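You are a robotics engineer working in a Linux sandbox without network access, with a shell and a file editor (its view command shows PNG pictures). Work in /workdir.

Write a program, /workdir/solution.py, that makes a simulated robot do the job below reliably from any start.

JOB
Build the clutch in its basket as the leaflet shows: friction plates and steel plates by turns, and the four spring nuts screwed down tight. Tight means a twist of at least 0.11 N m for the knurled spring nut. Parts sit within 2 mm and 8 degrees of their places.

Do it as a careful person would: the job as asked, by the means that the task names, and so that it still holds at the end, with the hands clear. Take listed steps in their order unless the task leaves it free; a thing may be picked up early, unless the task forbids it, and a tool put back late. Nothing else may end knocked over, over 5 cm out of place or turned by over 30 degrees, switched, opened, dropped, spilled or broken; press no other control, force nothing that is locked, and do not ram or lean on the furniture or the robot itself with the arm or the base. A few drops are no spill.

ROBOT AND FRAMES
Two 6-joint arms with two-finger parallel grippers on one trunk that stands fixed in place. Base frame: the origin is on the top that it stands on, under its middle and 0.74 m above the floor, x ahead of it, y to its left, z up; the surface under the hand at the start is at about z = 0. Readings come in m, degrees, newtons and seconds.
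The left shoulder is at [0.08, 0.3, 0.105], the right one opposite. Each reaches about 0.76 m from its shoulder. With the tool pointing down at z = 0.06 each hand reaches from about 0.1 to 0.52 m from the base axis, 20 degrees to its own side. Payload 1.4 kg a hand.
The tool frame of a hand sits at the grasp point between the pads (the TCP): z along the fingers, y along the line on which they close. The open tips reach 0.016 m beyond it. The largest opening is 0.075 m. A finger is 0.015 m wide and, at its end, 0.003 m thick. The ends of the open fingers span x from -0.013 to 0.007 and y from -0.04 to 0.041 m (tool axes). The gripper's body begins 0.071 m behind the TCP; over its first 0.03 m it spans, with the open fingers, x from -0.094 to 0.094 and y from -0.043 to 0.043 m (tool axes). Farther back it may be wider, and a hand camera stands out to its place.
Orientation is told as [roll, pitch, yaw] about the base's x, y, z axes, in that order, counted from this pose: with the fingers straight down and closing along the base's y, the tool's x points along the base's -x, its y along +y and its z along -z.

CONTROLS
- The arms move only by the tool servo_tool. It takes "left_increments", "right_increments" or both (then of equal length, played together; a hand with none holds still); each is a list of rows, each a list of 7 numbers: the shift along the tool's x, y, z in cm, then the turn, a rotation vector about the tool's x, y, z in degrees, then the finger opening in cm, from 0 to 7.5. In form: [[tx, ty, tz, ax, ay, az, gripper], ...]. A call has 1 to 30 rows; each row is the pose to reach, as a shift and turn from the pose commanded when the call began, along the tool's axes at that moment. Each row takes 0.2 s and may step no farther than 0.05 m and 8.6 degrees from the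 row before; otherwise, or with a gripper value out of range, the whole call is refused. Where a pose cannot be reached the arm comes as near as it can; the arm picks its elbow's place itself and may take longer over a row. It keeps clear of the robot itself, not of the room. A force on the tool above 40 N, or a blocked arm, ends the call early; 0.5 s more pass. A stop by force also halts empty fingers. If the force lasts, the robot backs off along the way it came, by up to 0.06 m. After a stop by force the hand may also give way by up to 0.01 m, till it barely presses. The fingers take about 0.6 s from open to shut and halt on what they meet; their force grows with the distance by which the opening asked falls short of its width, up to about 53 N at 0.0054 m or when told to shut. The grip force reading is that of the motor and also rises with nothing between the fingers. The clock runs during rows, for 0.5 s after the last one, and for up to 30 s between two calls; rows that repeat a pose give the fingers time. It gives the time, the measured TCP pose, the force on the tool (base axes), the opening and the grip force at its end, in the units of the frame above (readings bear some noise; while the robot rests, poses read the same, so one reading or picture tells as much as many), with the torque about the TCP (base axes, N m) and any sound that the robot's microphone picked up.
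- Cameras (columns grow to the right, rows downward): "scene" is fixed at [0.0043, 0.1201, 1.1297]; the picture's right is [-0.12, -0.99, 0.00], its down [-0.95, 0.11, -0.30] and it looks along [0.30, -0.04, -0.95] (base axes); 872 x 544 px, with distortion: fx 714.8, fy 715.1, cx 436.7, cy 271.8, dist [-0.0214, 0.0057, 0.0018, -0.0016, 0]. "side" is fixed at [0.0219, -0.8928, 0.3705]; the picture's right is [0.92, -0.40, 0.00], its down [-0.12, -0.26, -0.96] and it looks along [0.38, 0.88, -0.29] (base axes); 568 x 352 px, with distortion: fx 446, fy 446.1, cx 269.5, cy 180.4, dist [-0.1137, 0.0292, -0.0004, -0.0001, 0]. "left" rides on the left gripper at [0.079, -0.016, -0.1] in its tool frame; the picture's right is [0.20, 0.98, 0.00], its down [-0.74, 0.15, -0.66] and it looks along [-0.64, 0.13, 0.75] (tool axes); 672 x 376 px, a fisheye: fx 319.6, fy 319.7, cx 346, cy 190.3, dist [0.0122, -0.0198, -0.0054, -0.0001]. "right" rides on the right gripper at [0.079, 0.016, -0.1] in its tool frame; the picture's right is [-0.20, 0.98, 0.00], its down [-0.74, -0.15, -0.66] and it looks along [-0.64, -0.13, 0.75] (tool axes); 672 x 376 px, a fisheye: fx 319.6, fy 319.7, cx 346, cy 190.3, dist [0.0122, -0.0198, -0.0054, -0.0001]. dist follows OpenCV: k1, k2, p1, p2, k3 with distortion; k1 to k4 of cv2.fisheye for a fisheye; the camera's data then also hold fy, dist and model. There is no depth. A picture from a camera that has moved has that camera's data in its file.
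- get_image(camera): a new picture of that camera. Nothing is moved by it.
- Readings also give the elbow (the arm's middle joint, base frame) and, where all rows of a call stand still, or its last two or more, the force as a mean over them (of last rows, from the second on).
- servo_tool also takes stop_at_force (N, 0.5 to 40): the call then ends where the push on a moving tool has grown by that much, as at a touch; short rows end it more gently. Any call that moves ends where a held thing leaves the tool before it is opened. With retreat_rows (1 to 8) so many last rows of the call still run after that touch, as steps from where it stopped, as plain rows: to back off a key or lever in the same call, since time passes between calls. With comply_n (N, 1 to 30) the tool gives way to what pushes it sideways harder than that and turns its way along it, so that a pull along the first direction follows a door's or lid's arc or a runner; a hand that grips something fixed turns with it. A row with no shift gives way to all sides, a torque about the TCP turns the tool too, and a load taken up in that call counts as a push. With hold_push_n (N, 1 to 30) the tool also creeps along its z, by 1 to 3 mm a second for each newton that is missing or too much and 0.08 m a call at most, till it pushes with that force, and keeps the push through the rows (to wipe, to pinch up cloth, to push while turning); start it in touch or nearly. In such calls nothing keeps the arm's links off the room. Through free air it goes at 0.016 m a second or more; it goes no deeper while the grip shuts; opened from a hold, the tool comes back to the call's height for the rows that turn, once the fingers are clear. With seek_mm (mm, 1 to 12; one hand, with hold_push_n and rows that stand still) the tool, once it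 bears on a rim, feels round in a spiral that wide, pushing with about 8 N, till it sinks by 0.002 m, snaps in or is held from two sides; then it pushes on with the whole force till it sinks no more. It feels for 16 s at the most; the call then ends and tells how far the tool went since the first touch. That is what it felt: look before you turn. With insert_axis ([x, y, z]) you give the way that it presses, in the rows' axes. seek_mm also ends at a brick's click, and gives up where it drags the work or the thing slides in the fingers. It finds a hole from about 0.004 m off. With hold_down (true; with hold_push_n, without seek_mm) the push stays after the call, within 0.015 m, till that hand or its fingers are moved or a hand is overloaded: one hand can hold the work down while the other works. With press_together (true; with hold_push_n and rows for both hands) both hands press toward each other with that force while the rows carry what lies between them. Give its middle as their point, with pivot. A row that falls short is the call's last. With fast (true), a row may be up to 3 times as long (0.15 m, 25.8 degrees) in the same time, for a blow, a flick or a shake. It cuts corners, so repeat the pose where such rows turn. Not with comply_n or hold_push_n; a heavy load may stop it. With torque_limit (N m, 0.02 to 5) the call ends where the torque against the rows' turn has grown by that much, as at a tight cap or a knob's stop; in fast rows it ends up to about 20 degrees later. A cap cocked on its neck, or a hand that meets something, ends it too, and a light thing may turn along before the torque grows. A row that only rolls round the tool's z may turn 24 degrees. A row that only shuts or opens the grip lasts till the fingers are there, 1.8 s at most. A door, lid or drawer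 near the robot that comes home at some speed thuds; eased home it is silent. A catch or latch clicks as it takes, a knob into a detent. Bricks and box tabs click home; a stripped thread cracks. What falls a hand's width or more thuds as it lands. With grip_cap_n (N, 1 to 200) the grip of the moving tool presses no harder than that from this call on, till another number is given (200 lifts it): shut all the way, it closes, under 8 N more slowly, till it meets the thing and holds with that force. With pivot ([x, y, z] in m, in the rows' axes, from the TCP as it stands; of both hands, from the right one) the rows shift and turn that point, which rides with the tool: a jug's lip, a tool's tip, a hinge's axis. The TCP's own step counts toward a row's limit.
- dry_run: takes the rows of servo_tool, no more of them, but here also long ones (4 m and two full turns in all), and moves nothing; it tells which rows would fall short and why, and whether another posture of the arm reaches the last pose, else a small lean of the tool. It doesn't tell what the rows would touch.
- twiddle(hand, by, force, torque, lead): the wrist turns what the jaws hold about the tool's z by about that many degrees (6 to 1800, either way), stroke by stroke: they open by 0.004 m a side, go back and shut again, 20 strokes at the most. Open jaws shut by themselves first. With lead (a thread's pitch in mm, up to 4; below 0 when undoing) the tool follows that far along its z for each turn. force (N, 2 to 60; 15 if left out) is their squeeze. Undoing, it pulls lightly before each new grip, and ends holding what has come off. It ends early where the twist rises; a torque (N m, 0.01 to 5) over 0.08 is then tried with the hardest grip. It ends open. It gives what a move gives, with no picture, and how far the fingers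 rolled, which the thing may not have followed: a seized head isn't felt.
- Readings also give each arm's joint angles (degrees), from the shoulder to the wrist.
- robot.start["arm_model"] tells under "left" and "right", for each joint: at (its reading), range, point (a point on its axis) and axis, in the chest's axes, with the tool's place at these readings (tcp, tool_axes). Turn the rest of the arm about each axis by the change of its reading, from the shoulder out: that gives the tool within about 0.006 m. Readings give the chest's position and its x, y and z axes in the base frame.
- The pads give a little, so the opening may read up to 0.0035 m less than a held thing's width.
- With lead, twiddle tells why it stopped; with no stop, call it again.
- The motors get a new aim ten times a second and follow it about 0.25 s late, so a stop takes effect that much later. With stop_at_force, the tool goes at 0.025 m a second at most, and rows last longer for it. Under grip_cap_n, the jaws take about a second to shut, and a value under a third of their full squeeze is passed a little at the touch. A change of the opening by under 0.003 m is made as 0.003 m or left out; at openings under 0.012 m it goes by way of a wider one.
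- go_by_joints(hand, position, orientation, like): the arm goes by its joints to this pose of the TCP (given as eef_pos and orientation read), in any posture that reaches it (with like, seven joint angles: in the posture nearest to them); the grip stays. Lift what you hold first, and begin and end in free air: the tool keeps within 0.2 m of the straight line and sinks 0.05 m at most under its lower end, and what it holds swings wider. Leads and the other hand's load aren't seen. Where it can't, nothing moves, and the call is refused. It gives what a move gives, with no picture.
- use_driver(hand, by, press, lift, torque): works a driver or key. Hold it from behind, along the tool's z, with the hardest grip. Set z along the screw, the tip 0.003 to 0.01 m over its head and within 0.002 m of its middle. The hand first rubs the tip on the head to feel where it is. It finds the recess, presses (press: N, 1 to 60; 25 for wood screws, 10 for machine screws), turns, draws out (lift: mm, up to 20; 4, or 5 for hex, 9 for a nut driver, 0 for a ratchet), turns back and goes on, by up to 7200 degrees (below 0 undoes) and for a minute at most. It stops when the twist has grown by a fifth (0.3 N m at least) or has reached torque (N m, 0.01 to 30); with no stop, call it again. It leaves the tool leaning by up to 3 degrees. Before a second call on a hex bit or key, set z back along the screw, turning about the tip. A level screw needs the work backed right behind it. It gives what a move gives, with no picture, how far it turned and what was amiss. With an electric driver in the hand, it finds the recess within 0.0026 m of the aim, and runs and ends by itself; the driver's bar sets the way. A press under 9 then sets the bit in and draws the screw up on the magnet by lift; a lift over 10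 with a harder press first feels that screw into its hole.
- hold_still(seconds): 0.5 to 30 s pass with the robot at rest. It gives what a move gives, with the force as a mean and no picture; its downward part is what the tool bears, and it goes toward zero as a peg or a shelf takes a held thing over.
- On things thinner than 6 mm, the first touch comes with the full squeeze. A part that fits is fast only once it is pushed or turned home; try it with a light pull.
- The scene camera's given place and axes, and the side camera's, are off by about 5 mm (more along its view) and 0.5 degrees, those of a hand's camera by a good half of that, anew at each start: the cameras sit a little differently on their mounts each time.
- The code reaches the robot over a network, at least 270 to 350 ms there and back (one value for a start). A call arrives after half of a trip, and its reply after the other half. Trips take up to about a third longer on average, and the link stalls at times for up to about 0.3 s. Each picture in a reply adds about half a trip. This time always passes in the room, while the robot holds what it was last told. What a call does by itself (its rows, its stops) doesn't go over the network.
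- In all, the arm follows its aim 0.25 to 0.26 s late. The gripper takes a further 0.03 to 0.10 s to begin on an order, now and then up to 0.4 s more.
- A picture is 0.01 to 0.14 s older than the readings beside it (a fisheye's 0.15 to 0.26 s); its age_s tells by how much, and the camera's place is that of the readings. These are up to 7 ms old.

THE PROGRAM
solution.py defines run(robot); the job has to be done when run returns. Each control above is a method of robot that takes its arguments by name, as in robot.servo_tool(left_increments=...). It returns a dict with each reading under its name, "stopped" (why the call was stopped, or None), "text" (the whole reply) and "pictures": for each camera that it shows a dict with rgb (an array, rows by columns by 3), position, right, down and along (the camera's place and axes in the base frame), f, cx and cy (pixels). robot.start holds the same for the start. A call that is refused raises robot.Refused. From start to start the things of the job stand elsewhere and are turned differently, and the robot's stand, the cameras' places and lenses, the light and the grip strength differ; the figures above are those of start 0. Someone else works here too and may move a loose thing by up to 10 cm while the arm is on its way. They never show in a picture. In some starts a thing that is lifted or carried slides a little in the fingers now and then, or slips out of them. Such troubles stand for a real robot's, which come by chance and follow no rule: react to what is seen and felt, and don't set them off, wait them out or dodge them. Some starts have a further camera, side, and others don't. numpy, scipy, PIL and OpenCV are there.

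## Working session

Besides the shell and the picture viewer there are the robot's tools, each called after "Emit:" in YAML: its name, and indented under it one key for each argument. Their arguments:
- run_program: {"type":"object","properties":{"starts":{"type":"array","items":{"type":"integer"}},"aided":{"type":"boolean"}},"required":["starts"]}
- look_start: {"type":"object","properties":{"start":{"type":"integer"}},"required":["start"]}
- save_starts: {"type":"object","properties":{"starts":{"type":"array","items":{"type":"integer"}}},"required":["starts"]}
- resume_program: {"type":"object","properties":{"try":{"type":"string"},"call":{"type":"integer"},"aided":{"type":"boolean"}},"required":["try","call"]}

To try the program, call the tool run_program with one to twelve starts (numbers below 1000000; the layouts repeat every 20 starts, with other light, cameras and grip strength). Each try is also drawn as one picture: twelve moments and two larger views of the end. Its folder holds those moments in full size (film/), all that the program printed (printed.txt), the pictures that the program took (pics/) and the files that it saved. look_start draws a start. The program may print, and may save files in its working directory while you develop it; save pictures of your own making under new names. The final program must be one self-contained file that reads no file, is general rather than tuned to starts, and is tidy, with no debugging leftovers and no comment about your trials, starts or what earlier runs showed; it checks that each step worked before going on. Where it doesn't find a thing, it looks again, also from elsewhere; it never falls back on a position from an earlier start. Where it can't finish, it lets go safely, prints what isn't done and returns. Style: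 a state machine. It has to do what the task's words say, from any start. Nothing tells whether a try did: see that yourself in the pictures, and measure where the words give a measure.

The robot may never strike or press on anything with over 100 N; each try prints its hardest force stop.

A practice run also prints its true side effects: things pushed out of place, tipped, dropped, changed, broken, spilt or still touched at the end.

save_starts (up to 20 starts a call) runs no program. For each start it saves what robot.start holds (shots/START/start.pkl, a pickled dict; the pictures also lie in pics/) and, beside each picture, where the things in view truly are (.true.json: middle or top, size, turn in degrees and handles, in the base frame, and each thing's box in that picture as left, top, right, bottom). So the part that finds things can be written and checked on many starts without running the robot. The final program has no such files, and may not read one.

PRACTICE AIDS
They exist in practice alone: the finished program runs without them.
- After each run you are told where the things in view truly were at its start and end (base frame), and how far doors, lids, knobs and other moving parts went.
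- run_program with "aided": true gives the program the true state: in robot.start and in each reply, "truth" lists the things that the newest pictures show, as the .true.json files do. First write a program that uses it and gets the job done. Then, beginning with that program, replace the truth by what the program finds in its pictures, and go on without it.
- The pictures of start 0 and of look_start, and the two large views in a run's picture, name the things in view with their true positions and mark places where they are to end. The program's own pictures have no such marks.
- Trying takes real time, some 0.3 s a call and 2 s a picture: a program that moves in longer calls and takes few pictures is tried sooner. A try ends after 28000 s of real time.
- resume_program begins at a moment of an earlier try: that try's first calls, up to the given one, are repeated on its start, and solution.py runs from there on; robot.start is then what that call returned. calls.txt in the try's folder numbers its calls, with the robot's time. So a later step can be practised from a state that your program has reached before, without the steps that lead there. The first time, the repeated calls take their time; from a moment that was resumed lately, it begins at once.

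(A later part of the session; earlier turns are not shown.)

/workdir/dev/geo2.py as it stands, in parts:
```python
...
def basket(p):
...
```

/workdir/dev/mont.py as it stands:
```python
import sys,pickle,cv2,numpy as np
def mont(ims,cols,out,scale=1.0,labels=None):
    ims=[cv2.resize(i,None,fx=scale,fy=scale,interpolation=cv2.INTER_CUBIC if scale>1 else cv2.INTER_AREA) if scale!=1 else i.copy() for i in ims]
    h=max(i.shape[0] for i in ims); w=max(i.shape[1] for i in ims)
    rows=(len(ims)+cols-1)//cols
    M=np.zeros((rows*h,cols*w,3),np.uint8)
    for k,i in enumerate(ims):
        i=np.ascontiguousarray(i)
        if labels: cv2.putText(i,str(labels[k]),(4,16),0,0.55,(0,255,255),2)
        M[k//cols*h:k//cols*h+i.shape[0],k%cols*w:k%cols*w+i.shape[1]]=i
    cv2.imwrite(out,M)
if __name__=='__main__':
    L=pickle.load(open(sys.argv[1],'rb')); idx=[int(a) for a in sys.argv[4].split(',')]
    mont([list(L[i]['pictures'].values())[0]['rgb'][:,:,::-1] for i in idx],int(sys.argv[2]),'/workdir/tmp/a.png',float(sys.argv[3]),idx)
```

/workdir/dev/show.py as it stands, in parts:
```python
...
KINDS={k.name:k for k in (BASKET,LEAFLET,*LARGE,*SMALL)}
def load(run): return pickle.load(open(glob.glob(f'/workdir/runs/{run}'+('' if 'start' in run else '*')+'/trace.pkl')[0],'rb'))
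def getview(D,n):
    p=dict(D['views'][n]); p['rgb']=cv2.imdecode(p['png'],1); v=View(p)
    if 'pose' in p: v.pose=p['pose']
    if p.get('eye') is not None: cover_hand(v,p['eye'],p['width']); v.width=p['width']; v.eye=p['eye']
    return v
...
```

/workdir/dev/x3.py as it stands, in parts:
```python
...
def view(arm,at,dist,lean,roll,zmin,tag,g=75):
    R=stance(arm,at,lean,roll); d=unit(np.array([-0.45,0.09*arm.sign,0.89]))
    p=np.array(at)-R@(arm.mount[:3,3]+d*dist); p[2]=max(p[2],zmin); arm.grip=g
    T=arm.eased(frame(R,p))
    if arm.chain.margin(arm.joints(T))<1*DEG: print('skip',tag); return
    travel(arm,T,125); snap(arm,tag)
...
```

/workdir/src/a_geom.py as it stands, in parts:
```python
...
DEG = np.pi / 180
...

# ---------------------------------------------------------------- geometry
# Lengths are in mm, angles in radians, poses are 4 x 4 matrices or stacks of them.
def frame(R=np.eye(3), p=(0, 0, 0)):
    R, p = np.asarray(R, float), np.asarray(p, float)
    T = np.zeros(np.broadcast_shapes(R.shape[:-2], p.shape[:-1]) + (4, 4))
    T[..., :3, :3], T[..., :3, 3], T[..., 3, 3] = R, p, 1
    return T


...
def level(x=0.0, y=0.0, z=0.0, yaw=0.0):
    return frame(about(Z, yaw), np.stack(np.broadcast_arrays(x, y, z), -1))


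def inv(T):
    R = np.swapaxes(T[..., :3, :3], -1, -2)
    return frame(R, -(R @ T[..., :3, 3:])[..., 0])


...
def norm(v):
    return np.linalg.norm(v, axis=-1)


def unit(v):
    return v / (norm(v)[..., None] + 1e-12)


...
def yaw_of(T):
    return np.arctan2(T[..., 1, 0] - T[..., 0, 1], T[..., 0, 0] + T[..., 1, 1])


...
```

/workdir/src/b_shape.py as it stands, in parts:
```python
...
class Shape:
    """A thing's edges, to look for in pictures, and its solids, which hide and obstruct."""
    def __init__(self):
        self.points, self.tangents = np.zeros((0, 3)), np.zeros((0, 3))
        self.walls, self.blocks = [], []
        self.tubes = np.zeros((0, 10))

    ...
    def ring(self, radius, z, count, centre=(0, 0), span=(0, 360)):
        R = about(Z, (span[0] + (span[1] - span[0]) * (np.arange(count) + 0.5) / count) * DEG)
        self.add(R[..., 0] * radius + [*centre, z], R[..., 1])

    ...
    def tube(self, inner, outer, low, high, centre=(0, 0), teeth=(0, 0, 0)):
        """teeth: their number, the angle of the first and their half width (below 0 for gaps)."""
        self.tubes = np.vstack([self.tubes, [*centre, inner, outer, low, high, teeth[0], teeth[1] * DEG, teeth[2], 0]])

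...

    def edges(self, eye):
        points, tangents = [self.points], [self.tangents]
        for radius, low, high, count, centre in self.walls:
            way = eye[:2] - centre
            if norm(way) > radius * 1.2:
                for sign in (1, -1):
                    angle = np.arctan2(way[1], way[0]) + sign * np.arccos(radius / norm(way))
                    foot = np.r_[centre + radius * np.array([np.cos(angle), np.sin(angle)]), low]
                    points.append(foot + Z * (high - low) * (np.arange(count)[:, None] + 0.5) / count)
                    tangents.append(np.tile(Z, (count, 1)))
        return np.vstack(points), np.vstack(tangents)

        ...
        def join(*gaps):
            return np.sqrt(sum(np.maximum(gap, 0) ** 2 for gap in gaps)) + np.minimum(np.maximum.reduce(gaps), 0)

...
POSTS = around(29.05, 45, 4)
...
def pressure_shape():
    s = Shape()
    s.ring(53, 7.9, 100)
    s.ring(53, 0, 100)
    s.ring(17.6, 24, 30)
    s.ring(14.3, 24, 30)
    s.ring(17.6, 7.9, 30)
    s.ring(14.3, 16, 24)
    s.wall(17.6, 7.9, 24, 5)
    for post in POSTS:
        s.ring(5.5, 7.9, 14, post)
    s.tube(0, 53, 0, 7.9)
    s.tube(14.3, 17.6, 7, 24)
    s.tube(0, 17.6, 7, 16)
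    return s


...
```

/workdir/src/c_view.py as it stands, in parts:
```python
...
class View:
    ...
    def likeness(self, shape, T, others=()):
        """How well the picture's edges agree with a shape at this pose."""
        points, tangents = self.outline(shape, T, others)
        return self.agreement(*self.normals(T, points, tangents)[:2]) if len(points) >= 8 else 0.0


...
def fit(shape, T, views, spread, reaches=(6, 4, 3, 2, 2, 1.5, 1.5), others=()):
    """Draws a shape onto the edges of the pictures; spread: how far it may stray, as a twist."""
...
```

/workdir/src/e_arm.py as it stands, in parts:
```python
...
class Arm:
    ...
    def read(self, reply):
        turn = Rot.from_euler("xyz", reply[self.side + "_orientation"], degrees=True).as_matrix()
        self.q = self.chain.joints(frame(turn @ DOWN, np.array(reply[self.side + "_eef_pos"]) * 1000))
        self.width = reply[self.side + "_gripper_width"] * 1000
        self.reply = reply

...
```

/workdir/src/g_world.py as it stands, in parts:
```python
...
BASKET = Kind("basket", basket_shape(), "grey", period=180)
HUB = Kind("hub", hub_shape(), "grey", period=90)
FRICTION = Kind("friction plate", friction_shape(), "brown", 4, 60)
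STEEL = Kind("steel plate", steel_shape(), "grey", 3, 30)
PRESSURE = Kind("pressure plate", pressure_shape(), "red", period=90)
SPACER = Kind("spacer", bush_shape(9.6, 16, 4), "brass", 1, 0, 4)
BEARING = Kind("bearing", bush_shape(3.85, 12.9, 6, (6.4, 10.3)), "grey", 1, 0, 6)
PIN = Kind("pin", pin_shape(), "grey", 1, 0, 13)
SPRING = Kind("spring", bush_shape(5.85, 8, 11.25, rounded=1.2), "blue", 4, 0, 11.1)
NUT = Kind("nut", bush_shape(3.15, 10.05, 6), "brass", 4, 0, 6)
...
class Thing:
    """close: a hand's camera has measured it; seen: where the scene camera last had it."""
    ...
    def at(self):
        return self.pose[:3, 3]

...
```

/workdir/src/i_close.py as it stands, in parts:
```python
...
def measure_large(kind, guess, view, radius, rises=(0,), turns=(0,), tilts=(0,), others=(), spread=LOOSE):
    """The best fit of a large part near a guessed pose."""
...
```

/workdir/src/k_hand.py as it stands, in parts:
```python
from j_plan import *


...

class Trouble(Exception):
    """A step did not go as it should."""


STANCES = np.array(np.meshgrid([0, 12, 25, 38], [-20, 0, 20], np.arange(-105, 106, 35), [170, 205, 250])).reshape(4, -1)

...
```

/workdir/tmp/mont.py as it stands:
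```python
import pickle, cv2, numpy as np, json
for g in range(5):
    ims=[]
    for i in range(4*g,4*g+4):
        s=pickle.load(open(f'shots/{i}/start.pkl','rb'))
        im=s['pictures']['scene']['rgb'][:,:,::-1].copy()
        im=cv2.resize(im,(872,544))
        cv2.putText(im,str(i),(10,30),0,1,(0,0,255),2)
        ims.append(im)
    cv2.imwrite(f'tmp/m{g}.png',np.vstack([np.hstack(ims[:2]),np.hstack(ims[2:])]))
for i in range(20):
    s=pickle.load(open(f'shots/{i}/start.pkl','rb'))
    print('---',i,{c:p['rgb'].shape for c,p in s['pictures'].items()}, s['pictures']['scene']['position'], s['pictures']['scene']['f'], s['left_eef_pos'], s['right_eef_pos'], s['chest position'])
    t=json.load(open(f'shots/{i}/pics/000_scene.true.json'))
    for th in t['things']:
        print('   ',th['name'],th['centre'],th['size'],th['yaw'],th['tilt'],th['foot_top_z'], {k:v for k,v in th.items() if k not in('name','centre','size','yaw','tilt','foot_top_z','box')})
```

```bash
cd /workdir; grep -v "^    v" runs/016_start0/trace.txt | sed -E 's/ +/ /g' | cut -c1-150
```

```text
 it 0 err [ 0.1 0.53 -0.39 0.31 -0.04 0.04] lag [-0.03 0.95 -0.94 0.63 0.24 -0.22] xyz [ 0.66 0.01 -1.23]
 it 1 err [-0.12 -0.55 0.43 -0.22 0.13 -0.15] lag [ 0.02 0.4 -0.52 0.41 -0.05 -0.03] xyz [-0.82 0.49 1.16]
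 it 2 err [ 0.09 -0.49 0.33 0.13 -0.19 -0.06] lag [-0.05 -0.95 0.38 0.04 0.09 -0.31] xyz [-1.48 1.42 1.39]
 it 3 err [-0.03 -0.12 0.18 -0.05 0.03 -0.04] lag [ 0.12 -1.07 0.56 0.13 -0.15 -0.35] xyz [-0.38 0.3 -0.12]
 it 4 err [ 0.03 0.4 -0.38 0.2 -0.01 0.11] lag [ 0.18 -0.66 0.18 0.11 -0.19 -0.24] xyz [ 0.64 -0.5 -0.68]
 it 5 err [-0.1 0.3 -0.25 0.14 0.1 -0.16] lag [ 0.08 0.57 -0.66 0.33 -0.09 -0.05] xyz [ 0.32 -0.52 -0.68]
 it 6 err [ 0.18 -0.06 0.15 -0.12 -0.19 -0.04] lag [ 0.04 0.51 -0.51 0.21 0.09 -0.3 ] xyz [ 0.26 0.42 -0.4 ]
CREEP 0 vis [-0.01 -0.22 0.04]
 it 0 err [-0.11 -0.53 0.24 0.18 0.09 0.04] lag [ 0.04 -0.99 0.29 0.39 -0.09 -0.23] xyz [-1.66 1.06 2. ]
 it 1 err [ 0.03 0.34 -0.08 0.1 -0.06 -0.09] lag [-0.11 -0.65 0.21 0.49 0.22 0.02] xyz [ 0.13 -0.03 -1.52]
 it 2 err [ 0.04 0.26 -0.02 -0.1 -0.04 0.1 ] lag [-0.1 0.53 -0.43 0.39 -0.22 -0.15] xyz [ 0.52 -0.43 -1.46]
 it 3 err [-0.09 -0.16 0.12 -0.07 0.09 0.02] lag [ 0.06 0.37 -0.29 -0.17 -0.13 0.14] xyz [-0.33 -0.04 0.3 ]
 it 4 err [ 0.05 -0.07 0.03 -0.01 -0.1 -0.01] lag [-0.09 -0.54 0.08 -0.17 0.18 0.1 ] xyz [-0.1 0.08 0.19]
 it 5 err [-0.09 -0.03 -0. 0.18 -0.03 -0.17] lag [ 0.05 -0.57 0.08 0.02 -0.21 -0.06] xyz [-0.82 0.16 0.23]
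 it 6 err [-0.02 -0.02 -0. -0. 0.11 0.25] lag [-0.15 -0.59 0.08 0.19 -0.07 0. ] xyz [-0.02 0.07 0.08]
CREEP 1 vis [0.42 0.23 0.09]
 it 0 err [-0.15 0.27 -0.06 -0.07 -0.04 -0.02] lag [-0. 0.54 -0.47 -0.17 0.23 0.1 ] xyz [-0.11 -1.19 -1.37]
 it 1 err [ 0.13 0.02 -0.06 0.08 -0.07 -0.2 ] lag [-0.01 0.56 -0.53 -0.08 -0.25 -0.08] xyz [0.42 0.53 0.08]
 it 2 err [-0.11 -0.29 0.19 -0.11 0.05 0.04] lag [ 0.04 0.25 -0.34 0.08 -0.21 -0.21] xyz [-0.64 -0.09 0.73]
 it 3 err [ 0.05 -0.24 0.14 -0.05 -0.14 -0.02] lag [-0.09 -0.7 0.19 -0.14 0.14 0.09] xyz [-0.41 0.23 0.62]
 it 4 err [-0.1 0.16 -0.31 0.2 -0.08 0.03] lag [ 0.05 -0.54 -0.12 0.05 -0.26 0.14] xyz [-0.23 -0.89 0.36]
 it 5 err [ 0.1 0.1 -0.28 0.1 -0.01 -0.07] lag [-0.04 0.36 -0.69 0.29 -0.27 0.08] xyz [ 0.9 -0.08 0.51]
 it 6 err [-0.03 -0.02 0.2 0.05 -0.01 -0.03] lag [ 0.11 0.35 -0.49 0.34 -0.27 -0.28] xyz [-0.8 0.53 -0.69]
CREEP 2 vis [ 0.56 0.43 -0.03]
 it 0 err [ 0.01 0.12 -0.09 0.18 0.08 -0.08] lag [ 0.16 0.47 -0.04 0.08 -0.19 -0.36] xyz [ 0.05 0.45 -0.25]
 it 1 err [-0.08 0.18 -0.16 0.28 -0.21 0.01] lag [ 0.07 0.65 -0.57 0.47 0.07 -0.35] xyz [-1.06 -0.46 -0.28]
 it 2 err [ 0.13 -0.02 -0.05 -0.11 -0.06 0.1 ] lag [-0. 0.62 -0.62 0.36 -0.25 -0.26] xyz [ 0.76 -0.04 0.16]
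 it 3 err [-0.06 -0.26 0.28 0.09 0.04 0.1 ] lag [ 0.08 0.38 -0.33 -0. -0.21 0.21] xyz [-1.38 0.85 0.37]
 it 4 err [ 0.08 -0.23 0.21 0.03 0.01 0.05] lag [-0.05 -0.69 0.26 0.22 0.28 0.26] xyz [-0.45 1.06 0.4 ]
 it 5 err [-0.04 0.05 -0.03 0.03 -0.09 -0.03] lag [ 0.11 -0.64 0.23 0.22 0.19 0.23] xyz [-0.26 -0.36 -0.21]
 it 6 err [ 0.17 0.01 -0.02 -0.06 -0.02 -0.14] lag [ 0.03 0.28 -0.43 0.12 -0.2 0.13] xyz [ 0.97 0.46 -0.06]
CREEP 3 vis [-0.38 -0.13 -0.05]
 it 0 err [ 0.04 0.28 0.1 0.15 0. -0.1 ] lag [-0.09 0.56 -0.33 0.34 -0.19 0.02] xyz [-0.32 0.79 -1.91]
 it 1 err [-0.14 0. -0.23 0.01 0.06 -0.03] lag [ 0. 0.56 -0.18 0.34 -0.13 -0.28] xyz [ 0.2 -1.04 0.78]
 it 2 err [ 0.16 -0.07 -0.01 -0.27 -0.19 -0.03] lag [ 0.02 0.49 -0.42 0.07 0.09 -0.28] xyz [ 1.06 -0.5 0.14]
 it 3 err [ 0.03 -0.02 0.26 0.14 -0.16 -0.09] lag [ 0.17 -0.48 -0.15 0.05 -0.34 -0.37] xyz [-1.24 0.9 -0.87]
 it 4 err [-0.05 0.18 0.05 -0.03 0.3 0.29] lag [ 0.09 -0.28 0.11 0.16 -0.04 -0.08] xyz [ 0.23 0.28 -1.23]
 it 5 err [ 0.07 0.16 -0.08 -0.08 0.02 0.16] lag [-0.06 0.42 0.03 0.1 0.3 0.27] xyz [ 0.75 -0.21 -0.66]
 it 6 err [-0.04 -0.03 0.11 0.14 0. -0.13] lag [ 0.11 0.39 -0.31 0.05 0.28 0.15] xyz [-0.76 0.58 -0.23]
CREEP 4 vis [0.94 0.61 0.17]
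 it 0 err [ 0.04 -0.28 -0.01 0.11 -0.04 0.09] lag [ 0.19 -0.74 0.04 0.02 0.24 -0.16] xyz [-0.42 0.46 1.53]
 it 1 err [-0.01 0.16 -0.01 0.05 0.09 -0.15] lag [ 0.18 -0.58 0.05 0.24 -0.09 -0.04] xyz [ 0.21 0.25 -0.87]
 it 2 err [-0.07 0.08 -0.18 -0.07 -0.04 -0.1 ] lag [ 0.12 0.35 -0.13 0.17 0.24 -0.35] xyz [ 0.48 -1.06 0.13]
 it 3 err [ 0.14 0.15 -0.11 -0.11 -0.01 -0. ] lag [ 0. 0.49 -0.52 -0.2 -0.19 -0.35] xyz [ 1.22 -0.14 -0.49]
 it 4 err [-0.06 0.11 -0.07 0.03 0.14 0.19] lag [ 0.09 0.61 -0.59 -0.17 -0.04 -0.15] xyz [ 0.08 -0.15 -0.34]
 it 5 err [ 0.1 0.07 -0.06 0. 0.02 0.03] lag [-0.03 0.68 -0.66 0.19 0.3 0.15] xyz [ 0.61 0.26 -0.21]
 it 6 err [-0.02 0.07 -0.06 0.03 -0.06 -0.15] lag [ 0.13 0.75 -0.71 0.22 0.21 -0. ] xyz [-0. -0.25 -0.23]
CREEP 5 vis [0.8 0.87 0.24]
 it 0 err [ 0.09 -0.09 0.13 -0.12 0. -0.06] lag [-0.04 0.66 -0.59 -0.22 -0.18 -0.06] xyz [ 0.41 0.42 -0.13]
 it 1 err [-0.05 -0.02 0.01 0.12 0.06 -0.02] lag [ 0.1 -0.48 0.06 -0.1 -0.12 -0.27] xyz [-0.42 0.3 0.11]
 it 2 err [ 0.04 0.11 -0.08 0.1 -0.04 0.09] lag [-0.09 -0.35 -0.03 0.29 0.24 -0.16] xyz [ 0. 0.11 -0.3 ]
 it 3 err [-0.07 0.01 0.03 -0. -0.05 -0.3 ] lag [ 0.08 0.28 -0.38 0.29 -0.23 -0.19] xyz [-0.21 -0.2 -0.28]
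 it 4 err [ 0.08 -0.01 0.04 -0.12 0. -0.05] lag [-0.05 0.26 0.09 0.17 -0.23 -0.3 ] xyz [ 0.61 0.11 -0.23]
 it 5 err [-0.06 -0.03 0.12 -0.17 -0. 0.1 ] lag [ 0.08 0.23 0.21 -0.27 -0.24 -0.2 ] xyz [-0.12 -0.5 -0.44]
 it 6 err [ 0.06 0.1 -0.05 0.15 0.1 -0.03] lag [-0.07 -0.36 0.15 -0.12 -0.14 0.09] xyz [ 0.21 0.71 -0.31]
CREEP 6 vis [ 0.08 -0.08 0.03]
 it 0 err [-0.09 -0.23 0.07 -0.25 -0. 0.02] lag [ 0.06 -0.69 -0.34 -0.06 0.28 -0.23] xyz [ 0.08 -0.81 0.71]
 it 1 err [ 0.06 -0.04 -0.07 -0.07 -0.04 0.17] lag [-0.08 -0.73 -0.02 -0.16 0.24 -0.08] xyz [ 0.41 -0.29 0.36]
 it 2 err [-0.1 0.02 0.08 -0.11 0.12 0.04] lag [ 0.04 -0.71 -0.33 -0.27 -0.06 0.15] xyz [-0. -0.31 -0.49]
 it 3 err [ 0.02 0.28 0.08 -0.03 0.03 0.02] lag [-0.12 -0.45 0.13 -0.31 0.31 0.17] xyz [ 0.14 0.1 -1.87]
 it 4 err [ 0.11 0.25 -0.04 0.15 -0.07 0.03] lag [-0.03 0.52 0.09 -0.16 0.21 0.18] xyz [ 0.05 0.51 -1.18]
 it 5 err [ 0.06 0.12 -0.1 0.03 -0.06 -0.23] lag [ 0.21 0.63 -0.51 0.22 -0.24 -0.05] xyz [ 0.54 0. -0.29]
 it 6 err [-0.1 -0.01 0.04 -0.15 0.1 -0.07] lag [ 0.11 0.63 -0.47 0.08 -0.14 -0.32] xyz [ 0.2 -0.51 -0.26]
CREEP 7 vis [ 0.56 0.85 -0.12]
 it 0 err [-0.03 -0.09 0.3 -0.17 -0.07 -0.04] lag [-0.02 -0.19 0.12 -0.12 -0.02 -0.11] xyz [-0.52 0.07 -0.81]
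 it 1 err [-0.01 0.25 -0.13 -0.02 0.06 0.04] lag [-0.03 0.06 -0.01 -0.14 0.03 -0.06] xyz [ 0.58 -0.43 -0.92]
DITHER 0 vis [ 0.59 0.84 -0.03]
 it 0 err [-0.03 -0.01 -0.36 0.51 -0.06 0.07] lag [-0.06 0.04 -0.36 0.36 -0.02 0. ] xyz [-0.86 0.24 1.65]
 it 1 err [ 0.06 -0.01 0.07 -0.27 0.04 -0.03] lag [-0. 0.03 -0.29 0.09 0.02 -0.02] xyz [ 0.98 -0.25 -0.44]
DITHER 1 vis [0.3 0.33 0.16]
 it 0 err [ 0.07 -0.1 0. 0.01 -0.01 -0.04] lag [ 0.07 -0.07 -0.29 0.1 0.01 -0.07] xyz [0.22 0.38 0.48]
 it 1 err [-0.06 0.21 0.03 -0.11 -0.05 0.19] lag [ 0.02 0.15 -0.26 -0.01 -0.03 0.13] xyz [-0.07 -0.73 -1.39]
DITHER 2 vis [0.24 0.56 0.07]
 it 0 err [ 0. -0.12 -0.16 0.16 0.09 -0.07] lag [ 0.02 0.03 -0.42 0.15 0.05 0.06] xyz [0.13 0.31 1.28]
 it 1 err [ 0.04 -0.03 0.18 -0.01 -0.03 -0.2 ] lag [ 0.06 -0.01 -0.23 0.14 0.02 -0.15] xyz [-0.23 0.62 -0.59]
DITHER 3 vis [0.36 0.27 0.07]
 it 0 err [-0.01 0.03 0.15 -0.26 -0.02 0.14] lag [ 0.05 0.02 -0.08 -0.12 -0.01 -0. ] xyz [ 0.23 -0.53 -0.94]
 it 1 err [-0.06 -0.22 -0.18 0.41 0.01 0.09] lag [-0.01 -0.2 -0.26 0.29 0.01 0.09] xyz [-1.12 0.56 2.03]
DITHER 4 vis [0.57 0.2 0.18]
 it 0 err [ 0.02 0.13 0.08 -0.2 0.04 -0.19] lag [ 0.01 -0.06 -0.18 0.09 0.04 -0.1 ] xyz [ 0.74 -0.2 -1.19]
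 it 1 err [ 0.01 0.01 0.32 -0.2 -0.05 0.23] lag [ 0.02 -0.05 0.14 -0.1 -0.01 0.13] xyz [-0.46 0.11 -1.43]
DITHER 5 vis [ 0.21 -0.13 0.03]
```

```bash
cd /workdir; python3 - <<'E'
import re
p='src/b_shape.py'; s=open(p).read()
s=s.replace('''    def edges(self, eye):
''','''    def join(self, other, at):
        """Takes over another shape's solids, and those of its edges that show a turn about z."""
        points = other.points + at
        telling = np.abs((other.tangents * unit(np.cross(Z, points))).sum(1)) < 0.9
        self.add(points[telling], other.tangents[telling])
        self.walls += [(radius, low + at[2], high + at[2], count, centre + at[:2])
                       for radius, low, high, count, centre in other.walls if norm(centre + at[:2]) > 1]
        self.tubes = np.vstack([self.tubes, other.tubes + [*at[:2], 0, 0, at[2], at[2], 0, 0, 0]])

    def edges(self, eye):
''')
s=s.replace("self.tubes = np.zeros((0, 10))","self.tubes = np.zeros((0, 9))").replace("teeth[1] * DEG, teeth[2], 0]","teeth[1] * DEG, teeth[2]]")
s=s.replace("s.ring(14.3, 16, 24)","s.ring(14.3, 18, 24)").replace("s.tube(0, 17.6, 7, 16)","s.tube(0, 17.6, 7, 18)")
open(p,'w').write(s)
E
cat > src/k_clutch.py <<'E'
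from i_close import *


# ---------------------------------------------------------------- the clutch

class Step:
    """A part and its seat on the basket. entry: the height over the seat at which it starts to engage;
    drops: the heights over the seat at which it may be let go; tolerance: how well it must be lined up."""

    def __init__(self, kind, seat, entry, drops, drop_cost, tolerance):
        self.kind, self.seat, self.entry = kind, seat, entry
        self.drops, self.drop_cost, self.tolerance = np.array(drops, float), drop_cost, tolerance
        self.rides = kind not in (SPACER, FRICTION)


def leaflet_steps():
    steps = [Step(SPACER, level(z=36), 37, [1, 8, 15, 22, 28], 0.03, 1.2),
             Step(HUB, level(z=40), 30, [1, 6], 0.2, 1.0)]
    height = 44.5
    for kind in (FRICTION, STEEL) * 3 + (FRICTION,):
        steps.append(Step(kind, level(z=height), 70 - height, np.arange(66, 76) - height, 0.2, 0.7))
        height += 3 if kind is FRICTION else 2
    steps += [Step(PRESSURE, level(z=62.8), 41, [1, 6, 10, 14, 18, 22], 0.06, 1.0),
              Step(BEARING, level(z=86.8), 6, [0.5, 2], 0.3, 0.8),
              Step(PIN, level(z=92.8), 13, [0.5, 3, 6], 0.15, 0.6)]
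    steps += [Step(SPRING, level(*post, 82), 33, [1, 6, 11, 16], 0.05, 1.0) for post in POSTS]
    return steps + [Step(NUT, level(*post, 102.5), 7.5, [4], 0, 0.7) for post in POSTS]


STEPS = leaflet_steps()


class Clutch:
    """What is built so far. The hub, with all that rides on it, turns freely about the shaft by twist."""

    def __init__(self, basket):
        self.basket, self.parts, self.twist = basket, [], 0.0

    @property
    def step(self):
        return STEPS[len(self.parts)]

    def seat(self, step):
        return self.basket.pose @ level(yaw=self.twist * step.rides) @ step.seat

    def turn_to(self, twist):
        self.twist = twist
        for part, step in zip(self.parts, STEPS):
            part.pose, part.close = self.seat(step), True

    def add(self, part):
        self.parts.append(part)
        self.turn_to(self.twist)

    def hiders(self, offset):
        return [(part.kind.shape, offset @ part.pose) for part in [self.basket] + self.parts]

    def register(self, view, load=()):
        """Finds the basket and the hub's twist in a picture; gives what takes their poses to the hand's frame."""
        found = measure_large(BASKET, self.basket.pose, view, 9, (-4, 0, 4), others=hiders(self.parts) + list(load))
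        if found.score < 0.3:
            raise Trouble("the basket is not to be made out")
        offset, rotor = found.pose @ inv(self.basket.pose), Shape()
        for step in STEPS[1:len(self.parts)]:
            if step.rides:
                rotor.join(step.kind.shape, step.seat[:3, 3])
        others = self.hiders(offset)[:1] + list(load)
        guesses = found.pose @ level(yaw=self.twist + np.arange(-24, 25, 2) * DEG)
        guess = max(guesses, key=lambda T: view.likeness(rotor, T, others))
        turned = fit(rotor, guess, [view], [0.1, 0.1, 0.1, 0.001, 0.001, 0.05], (3, 2, 1.5, 1.5), others)
        if turned.score > 0.3 and turned.count > 40:
            self.turn_to(yaw_of(inv(found.pose) @ turned.pose))
        return offset
E
python3 - <<'E'
p='/workdir/src/k_hand.py'; s=open(p).read()
t='''class Trouble(Exception):
    """A step did not go as it should."""


'''
s=s.replace(t,'').replace("from j_plan import *","from j_plan import *\nfrom k_clutch import *"); open(p,'w').write(s)
p='/workdir/src/a_geom.py'; s=open(p).read()
s=s.replace("# ---------------------------------------------------------------- geometry",t+"# ---------------------------------------------------------------- geometry"); open(p,'w').write(s)
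E
cat dev/build.py
cat > tmp/p.py <<'E'
import sys,time; sys.path[:0]=['/workdir/src','/workdir/dev']
from show import *
import k_clutch,zlib
for run in sys.argv[1:]:
    D=load(run); S=D['states']; tw=0; out=[]
    for n,V in enumerate(D['views']):
        if V['state'] not in('align','check') or 'pose' not in V: continue
        nb=[s for s in S if s[0]<V['call']][-1][2]
        F=[f for f in D['fits'] if f[0]==n]
        B=next((f[4] for f in F if f[1]=='basket'),None)
        if B is None or nb<3: continue
        c=Clutch(Thing(BASKET,B)); c.twist=tw
        for st in STEPS[:nb-1+(V['state']=='check')]: c.add(Thing(st.kind,level()))
        ld=[(KINDS[F[0][1]].shape,F[0][2])] if V['state']=='align' else []
        got={}
        _f=k_clutch.fit
        def ff(*a,**k): got['f']=_f(*a,**k); return got['f']
        k_clutch.fit=ff; t=time.time()
        try: c.register(getview(D,n),ld)
        except Trouble as e: print(e)
        k_clutch.fit=_f; tw=c.twist
        out.append('%d%s#%d %.1f(%.2f,%d)'%(n,V['state'][0],nb,tw/DEG,got['f'].score,got['f'].count))
    print(run,time.time()-t,' '.join(out))
E
python3 tmp/p.py 014_start0 014_start2
```

```text
import sys,re
def build(files,out='/workdir/solution.py',head=''):
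    parts=[]
    for f in files:
        t=open(f if '/' in f else '/workdir/src/'+f).read()
        t=re.sub(r'^from [a-z]_\w+ import \*\n','',t,flags=re.M).strip('\n')
        parts.append(t)
    open(out,'w').write(head+'\n\n\n'.join(parts)+'\n')
if __name__=='__main__': build(sys.argv[1:])
014_start0 0.3221583366394043 38a#3 -0.2(0.51,158) 39a#3 -0.1(0.47,141) 40a#3 -0.1(0.47,141) 42c#3 0.8(0.49,225) 46a#4 0.4(0.41,171) 47a#4 0.7(0.48,158) 48a#4 0.6(0.51,155) 50c#4 2.0(0.42,84) 54a#5 1.8(0.46,167) 55a#5 1.9(0.44,137) 57c#5 1.7(0.45,225) 61a#6 2.1(0.45,181) 62a#6 2.1(0.48,152) 63a#6 2.0(0.50,149) 65c#6 3.4(0.58,228) 69a#7 3.1(0.46,167) 70a#7 3.3(0.44,140) 71a#7 3.3(0.48,139) 73c#7 3.1(0.46,225) 77a#8 3.5(0.52,168) 78a#8 3.4(0.55,152) 80c#8 4.7(0.55,235) 84a#9 4.3(0.48,150) 85a#9 4.6(0.47,141) 87c#9 4.5(0.38,146) 94a#10 4.5(0.41,31) 95a#10 4.5(0.43,28) 96a#10 4.5(0.49,27) 97a#10 4.5(0.46,24) 98a#10 4.5(0.33,32) 99a#10 4.5(0.35,28) 101c#10 4.0(0.52,116) 106a#11 3.7(0.49,119) 107a#11 3.1(0.41,92) 108a#11 2.7(0.43,93) 110c#11 4.0(0.45,116) 115a#12 4.1(0.47,128) 116a#12 3.9(0.42,127) 117a#12 4.0(0.41,123) 118a#12 3.8(0.40,127) 119a#12 4.3(0.41,125) 120a#12 3.7(0.43,128) 121a#12 4.5(0.45,129) 122a#12 3.9(0.42,126) 123a#12 3.7(0.41,126) 124a#12 3.9(0.41,126) 126c#12 4.6(0.45,137) 131a#13 3.9(0.49,120) 132a#13 3.7(0.52,109) 134c#13 3.7(0.47,205) 139a#14 2.3(0.38,171) 140a#14 3.0(0.45,175) 141a#14 2.9(0.42,177) 142a#14 3.0(0.47,190) 143a#14 2.9(0.46,197) 144a#14 3.1(0.37,198) 145a#14 2.4(0.43,183) 146a#14 3.1(0.40,187) 147a#14 3.2(0.41,189) 149c#14 3.1(0.42,241) 154a#15 4.9(0.41,244) 155a#15 4.2(0.44,239) 156a#15 4.6(0.34,244) 157a#15 4.7(0.33,248) 158a#15 5.1(0.36,243) 159a#15 3.9(0.44,239) 160a#15 4.1(0.37,229) 161a#15 4.7(0.30,235) 162a#15 4.0(0.43,240) 163a#15 3.8(0.42,235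) 164a#15 3.7(0.41,233) 165a#15 3.6(0.42,234) 166a#15 3.9(0.39,231) 167a#15 4.0(0.41,243) 168a#15 3.5(0.43,241) 169a#15 3.4(0.40,242) 170a#15 3.8(0.45,238) 171a#15 4.1(0.44,242) 172a#15 5.0(0.41,216) 173a#15 4.4(0.44,238) 174a#15 4.1(0.42,232) 175a#15 3.9(0.41,237) 176a#15 3.6(0.44,238) 178c#15 5.2(0.43,293) 183a#16 3.5(0.54,270) 184a#16 4.0(0.52,279) 185a#16 3.7(0.55,275) 187c#16 5.9(0.44,314) 192a#17 2.9(0.43,344) 193a#17 4.2(0.42,329) 194a#17 3.9(0.43,331) 195a#17 3.7(0.37,330) 196a#17 3.6(0.40,332) 197a#17 3.6(0.39,335) 198a#17 3.2(0.41,363) 199a#17 4.4(0.40,348) 200a#17 3.8(0.41,341)
014_start2 0.1929776668548584 38a#3 0.1(0.49,141) 39a#3 -0.2(0.50,141) 40a#3 -0.1(0.51,138) 41a#3 -0.1(0.46,142) 42a#3 -0.1(0.49,139) 44c#3 13.8(0.44,226) 48a#4 13.9(0.52,198) 49a#4 13.8(0.54,151) 50a#4 13.7(0.51,154) 52c#4 23.8(0.51,150) 56a#5 23.2(0.46,157) 57a#5 23.4(0.53,139) 58a#5 23.4(0.49,138) 59a#5 23.4(0.51,140) 61c#5 25.3(0.49,241) 65a#6 25.0(0.40,172) 66a#6 25.0(0.39,152) 67a#6 25.1(0.37,151) 69c#6 23.2(0.40,230) 73a#7 23.3(0.37,144) 74a#7 23.7(0.35,136) 75a#7 23.6(0.35,138) 77c#7 24.9(0.36,135) 81a#8 24.7(0.36,163) 82a#8 24.5(0.34,155) 83a#8 24.7(0.35,163) 84a#8 24.8(0.33,161) 85a#8 24.7(0.35,147)
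```

```bash
cd /workdir; python3 dev/show.py 014_start2:43,44,51,52,68,69 3 1.9 raw
```

```text
(no output)
```

View /workdir/tmp/a.png

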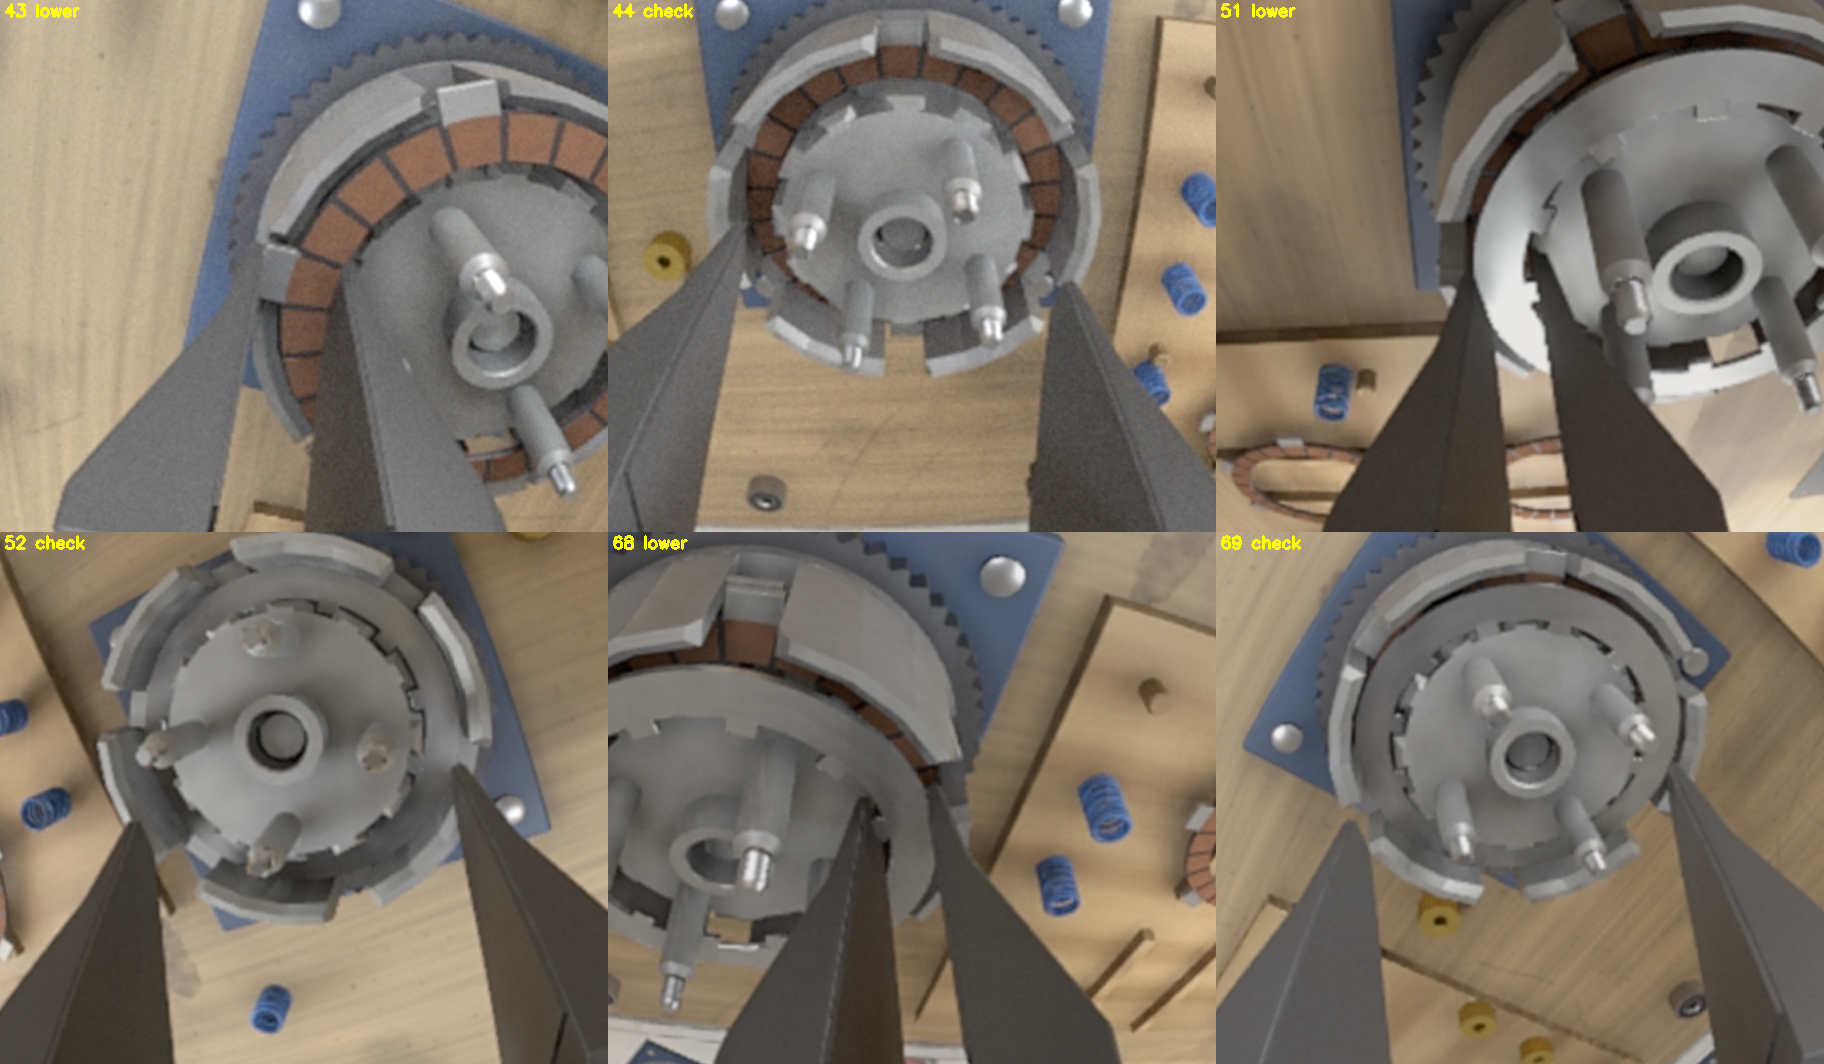

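```bash
cd /workdir; grep -n -B3 -A1 "TROUBLE" runs/014_start1/trace.txt | grep -v "basket\|hub 0" | cut -c1-150 | head -90
```

```text
121-    v61 friction 0.51 n165 d [-0.3  0.5 -0.5] [-0.7  0.8 -0.3]
123:  TROUBLE the friction plate could not be lined up
124-281 t623 recover 
--
136-    v67 friction 0.54 n165 d [-0.2  0.7 -0.6] [-0.1  1.2 -0.2]
138:  TROUBLE the friction plate could not be lined up
139-341 t733 recover 
--
271-    v110 pressure 0.51 n217 d [ 0.  0. -0.] [ 0.1 -0.1  0.2]
274:  TROUBLE the pressure plate could not be lined up
275-553 t1199 recover 
--
332-    v128 nut 0.42 at [ 221.1 -152.   -10.1] tilt 2
333-    v128 pin 0.52 at [ 214.4 -209.3   30.1] tilt 173
334-637 t1381 plan 
335:  TROUBLE no way to grasp the pin
336-637 t1381 recover 
--
339-644 t1399 inspect 
340-    v131 nut 0.00 at [ 277.6 -209.    15. ] tilt 0
341-    v131 pin 0.00 at [ 218.3 -212.6   14. ] tilt 0
342:  TROUBLE the pin is not where it was
343-648 t1411 recover 
--
346-655 t1427 inspect 
347-    v134 nut 0.00 at [ 277.6 -209.    15. ] tilt 0
348-    v134 pin 0.00 at [ 218.3 -212.6   14. ] tilt 0
349:  TROUBLE the pin is not where it was
350-659 t1439 recover 
--
435-    v164 spring 0.55 n40 d [ 0.1  0.2 -0.4] [0.1 2.2 0. ]
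438:  TROUBLE the spring could not be lined up
439-845 t1833 recover 
--
490-    v181 spring 0.61 n38 d [-0.  -0.1  0.1] [ 0.3 -0.2  0. ]
493:  TROUBLE the spring could not be lined up
494-955 t2061 recover 
--
523-1018 t2181 choose spring #16
524-1018 t2181 inspect 
525-    v191 spring 0.00 at [366.3  70.8   8. ] tilt 0
526:  TROUBLE the spring is not where it was
527-1022 t2196 recover 
--
529-1029 t2212 choose spring #16
530-1029 t2212 inspect 
531-    v194 spring 0.00 at [364.2  69.5  14. ] tilt 0
532:  TROUBLE the spring is not where it was
533-1033 t2226 recover 
--
535-1040 t2243 choose spring #16
536-1040 t2243 inspect 
537-    v197 spring 0.00 at [364.2  69.5  14. ] tilt 0
538:  TROUBLE the spring is not where it was
539-1044 t2258 recover 
--
541-1051 t2274 choose spring #16
542-1051 t2274 inspect 
543-    v200 spring 0.00 at [364.2  69.5  14. ] tilt 0
544:  TROUBLE the spring is not where it was
```

```bash
cd /workdir; python3 dev/show.py 014_start1:128,129,131,132,191,192,194,195 4 1.4 raw; sed -n 105,122p runs/014_start1/trace.txt | cut -c1-120;  sed -n 351,362p runs/014_start1/trace.txt | cut -c1-150
```

```text
213 t489 plan 
    left final cost 1.1 at [279.5 351.   18.2] tilt 1 lean 10/10 goal z 70 gap 6 held [-0.3 51.  13.5] 2s
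213 t489 pick 
    v55 friction 0.72 n200 d [-1.9  4.1 -0.4] [-0.3  0.8  0. ]
    width 17.7 held [-0.5 50.7 14.1]
220 t506 align 
    v56 friction 0.52 n165 d [-1.7 -2.9  1.6] [-0.4 -0.5 -1.6]
    v56 basket 0.69 n285 d [0.1 1.7 0.5] [-0.3 -0.4  0. ]
    v57 friction 0.51 n164 d [-1.   0.4  0.5] [-0.7  0.8 -2.5]
    v57 basket 0.71 n267 d [0.9 2.6 1.1] [-0.2 -0.2  0.2]
    v58 friction 0.58 n162 d [ 1.3 -0.8 -1.4] [ 0.9 -0.2 -0.5]
    v58 basket 0.70 n269 d [1.2 2.9 0.7] [-0.2 -0.3  0.3]
    v59 friction 0.56 n162 d [-0.  -0.1  0. ] [-0.4 -0.1  0.1]
    v59 basket 0.70 n271 d [-0.2  2.1  0.8] [-0.2 -0.4  0.1]
    v60 friction 0.55 n162 d [-0.   0.3  0.2] [ 0.4 -0.2 -0.1]
    v60 basket 0.72 n271 d [-0.   1.6  0.9] [-0.3 -0.2  0.1]
    v61 friction 0.51 n165 d [-0.3  0.5 -0.5] [-0.7  0.8 -0.3]
    v61 basket 0.70 n264 d [-0.1  2.   0.8] [-0.2 -0.3  0.1]
663 t1447 survey 
666 t1456 choose pin #12
666 t1456 inspect 
    v137 nut 0.00 at [ 277.6 -209.    15. ] tilt 0
    v137 pin 0.63 at [ 212.7 -208.6   20.7] tilt 1
670 t1466 plan 
    right final cost 0.3 at [ 212.7 -208.6   22. ] tilt 0 lean 0/0 goal z 94 gap 6 held [-0.  -0.  15.5] 1s
670 t1466 pick 
    v139 pin 0.72 n67 d [ 1.1 -1.8 -0.1] [ 0.2 -1.4  0. ]
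    width 13.6 held [-0.  -0.  16.6]
678 t1488 align 
    v140 pin 0.49 n31 d [-0.7  0.6 -0.2] [-0.4 -1.  -0. ]
```

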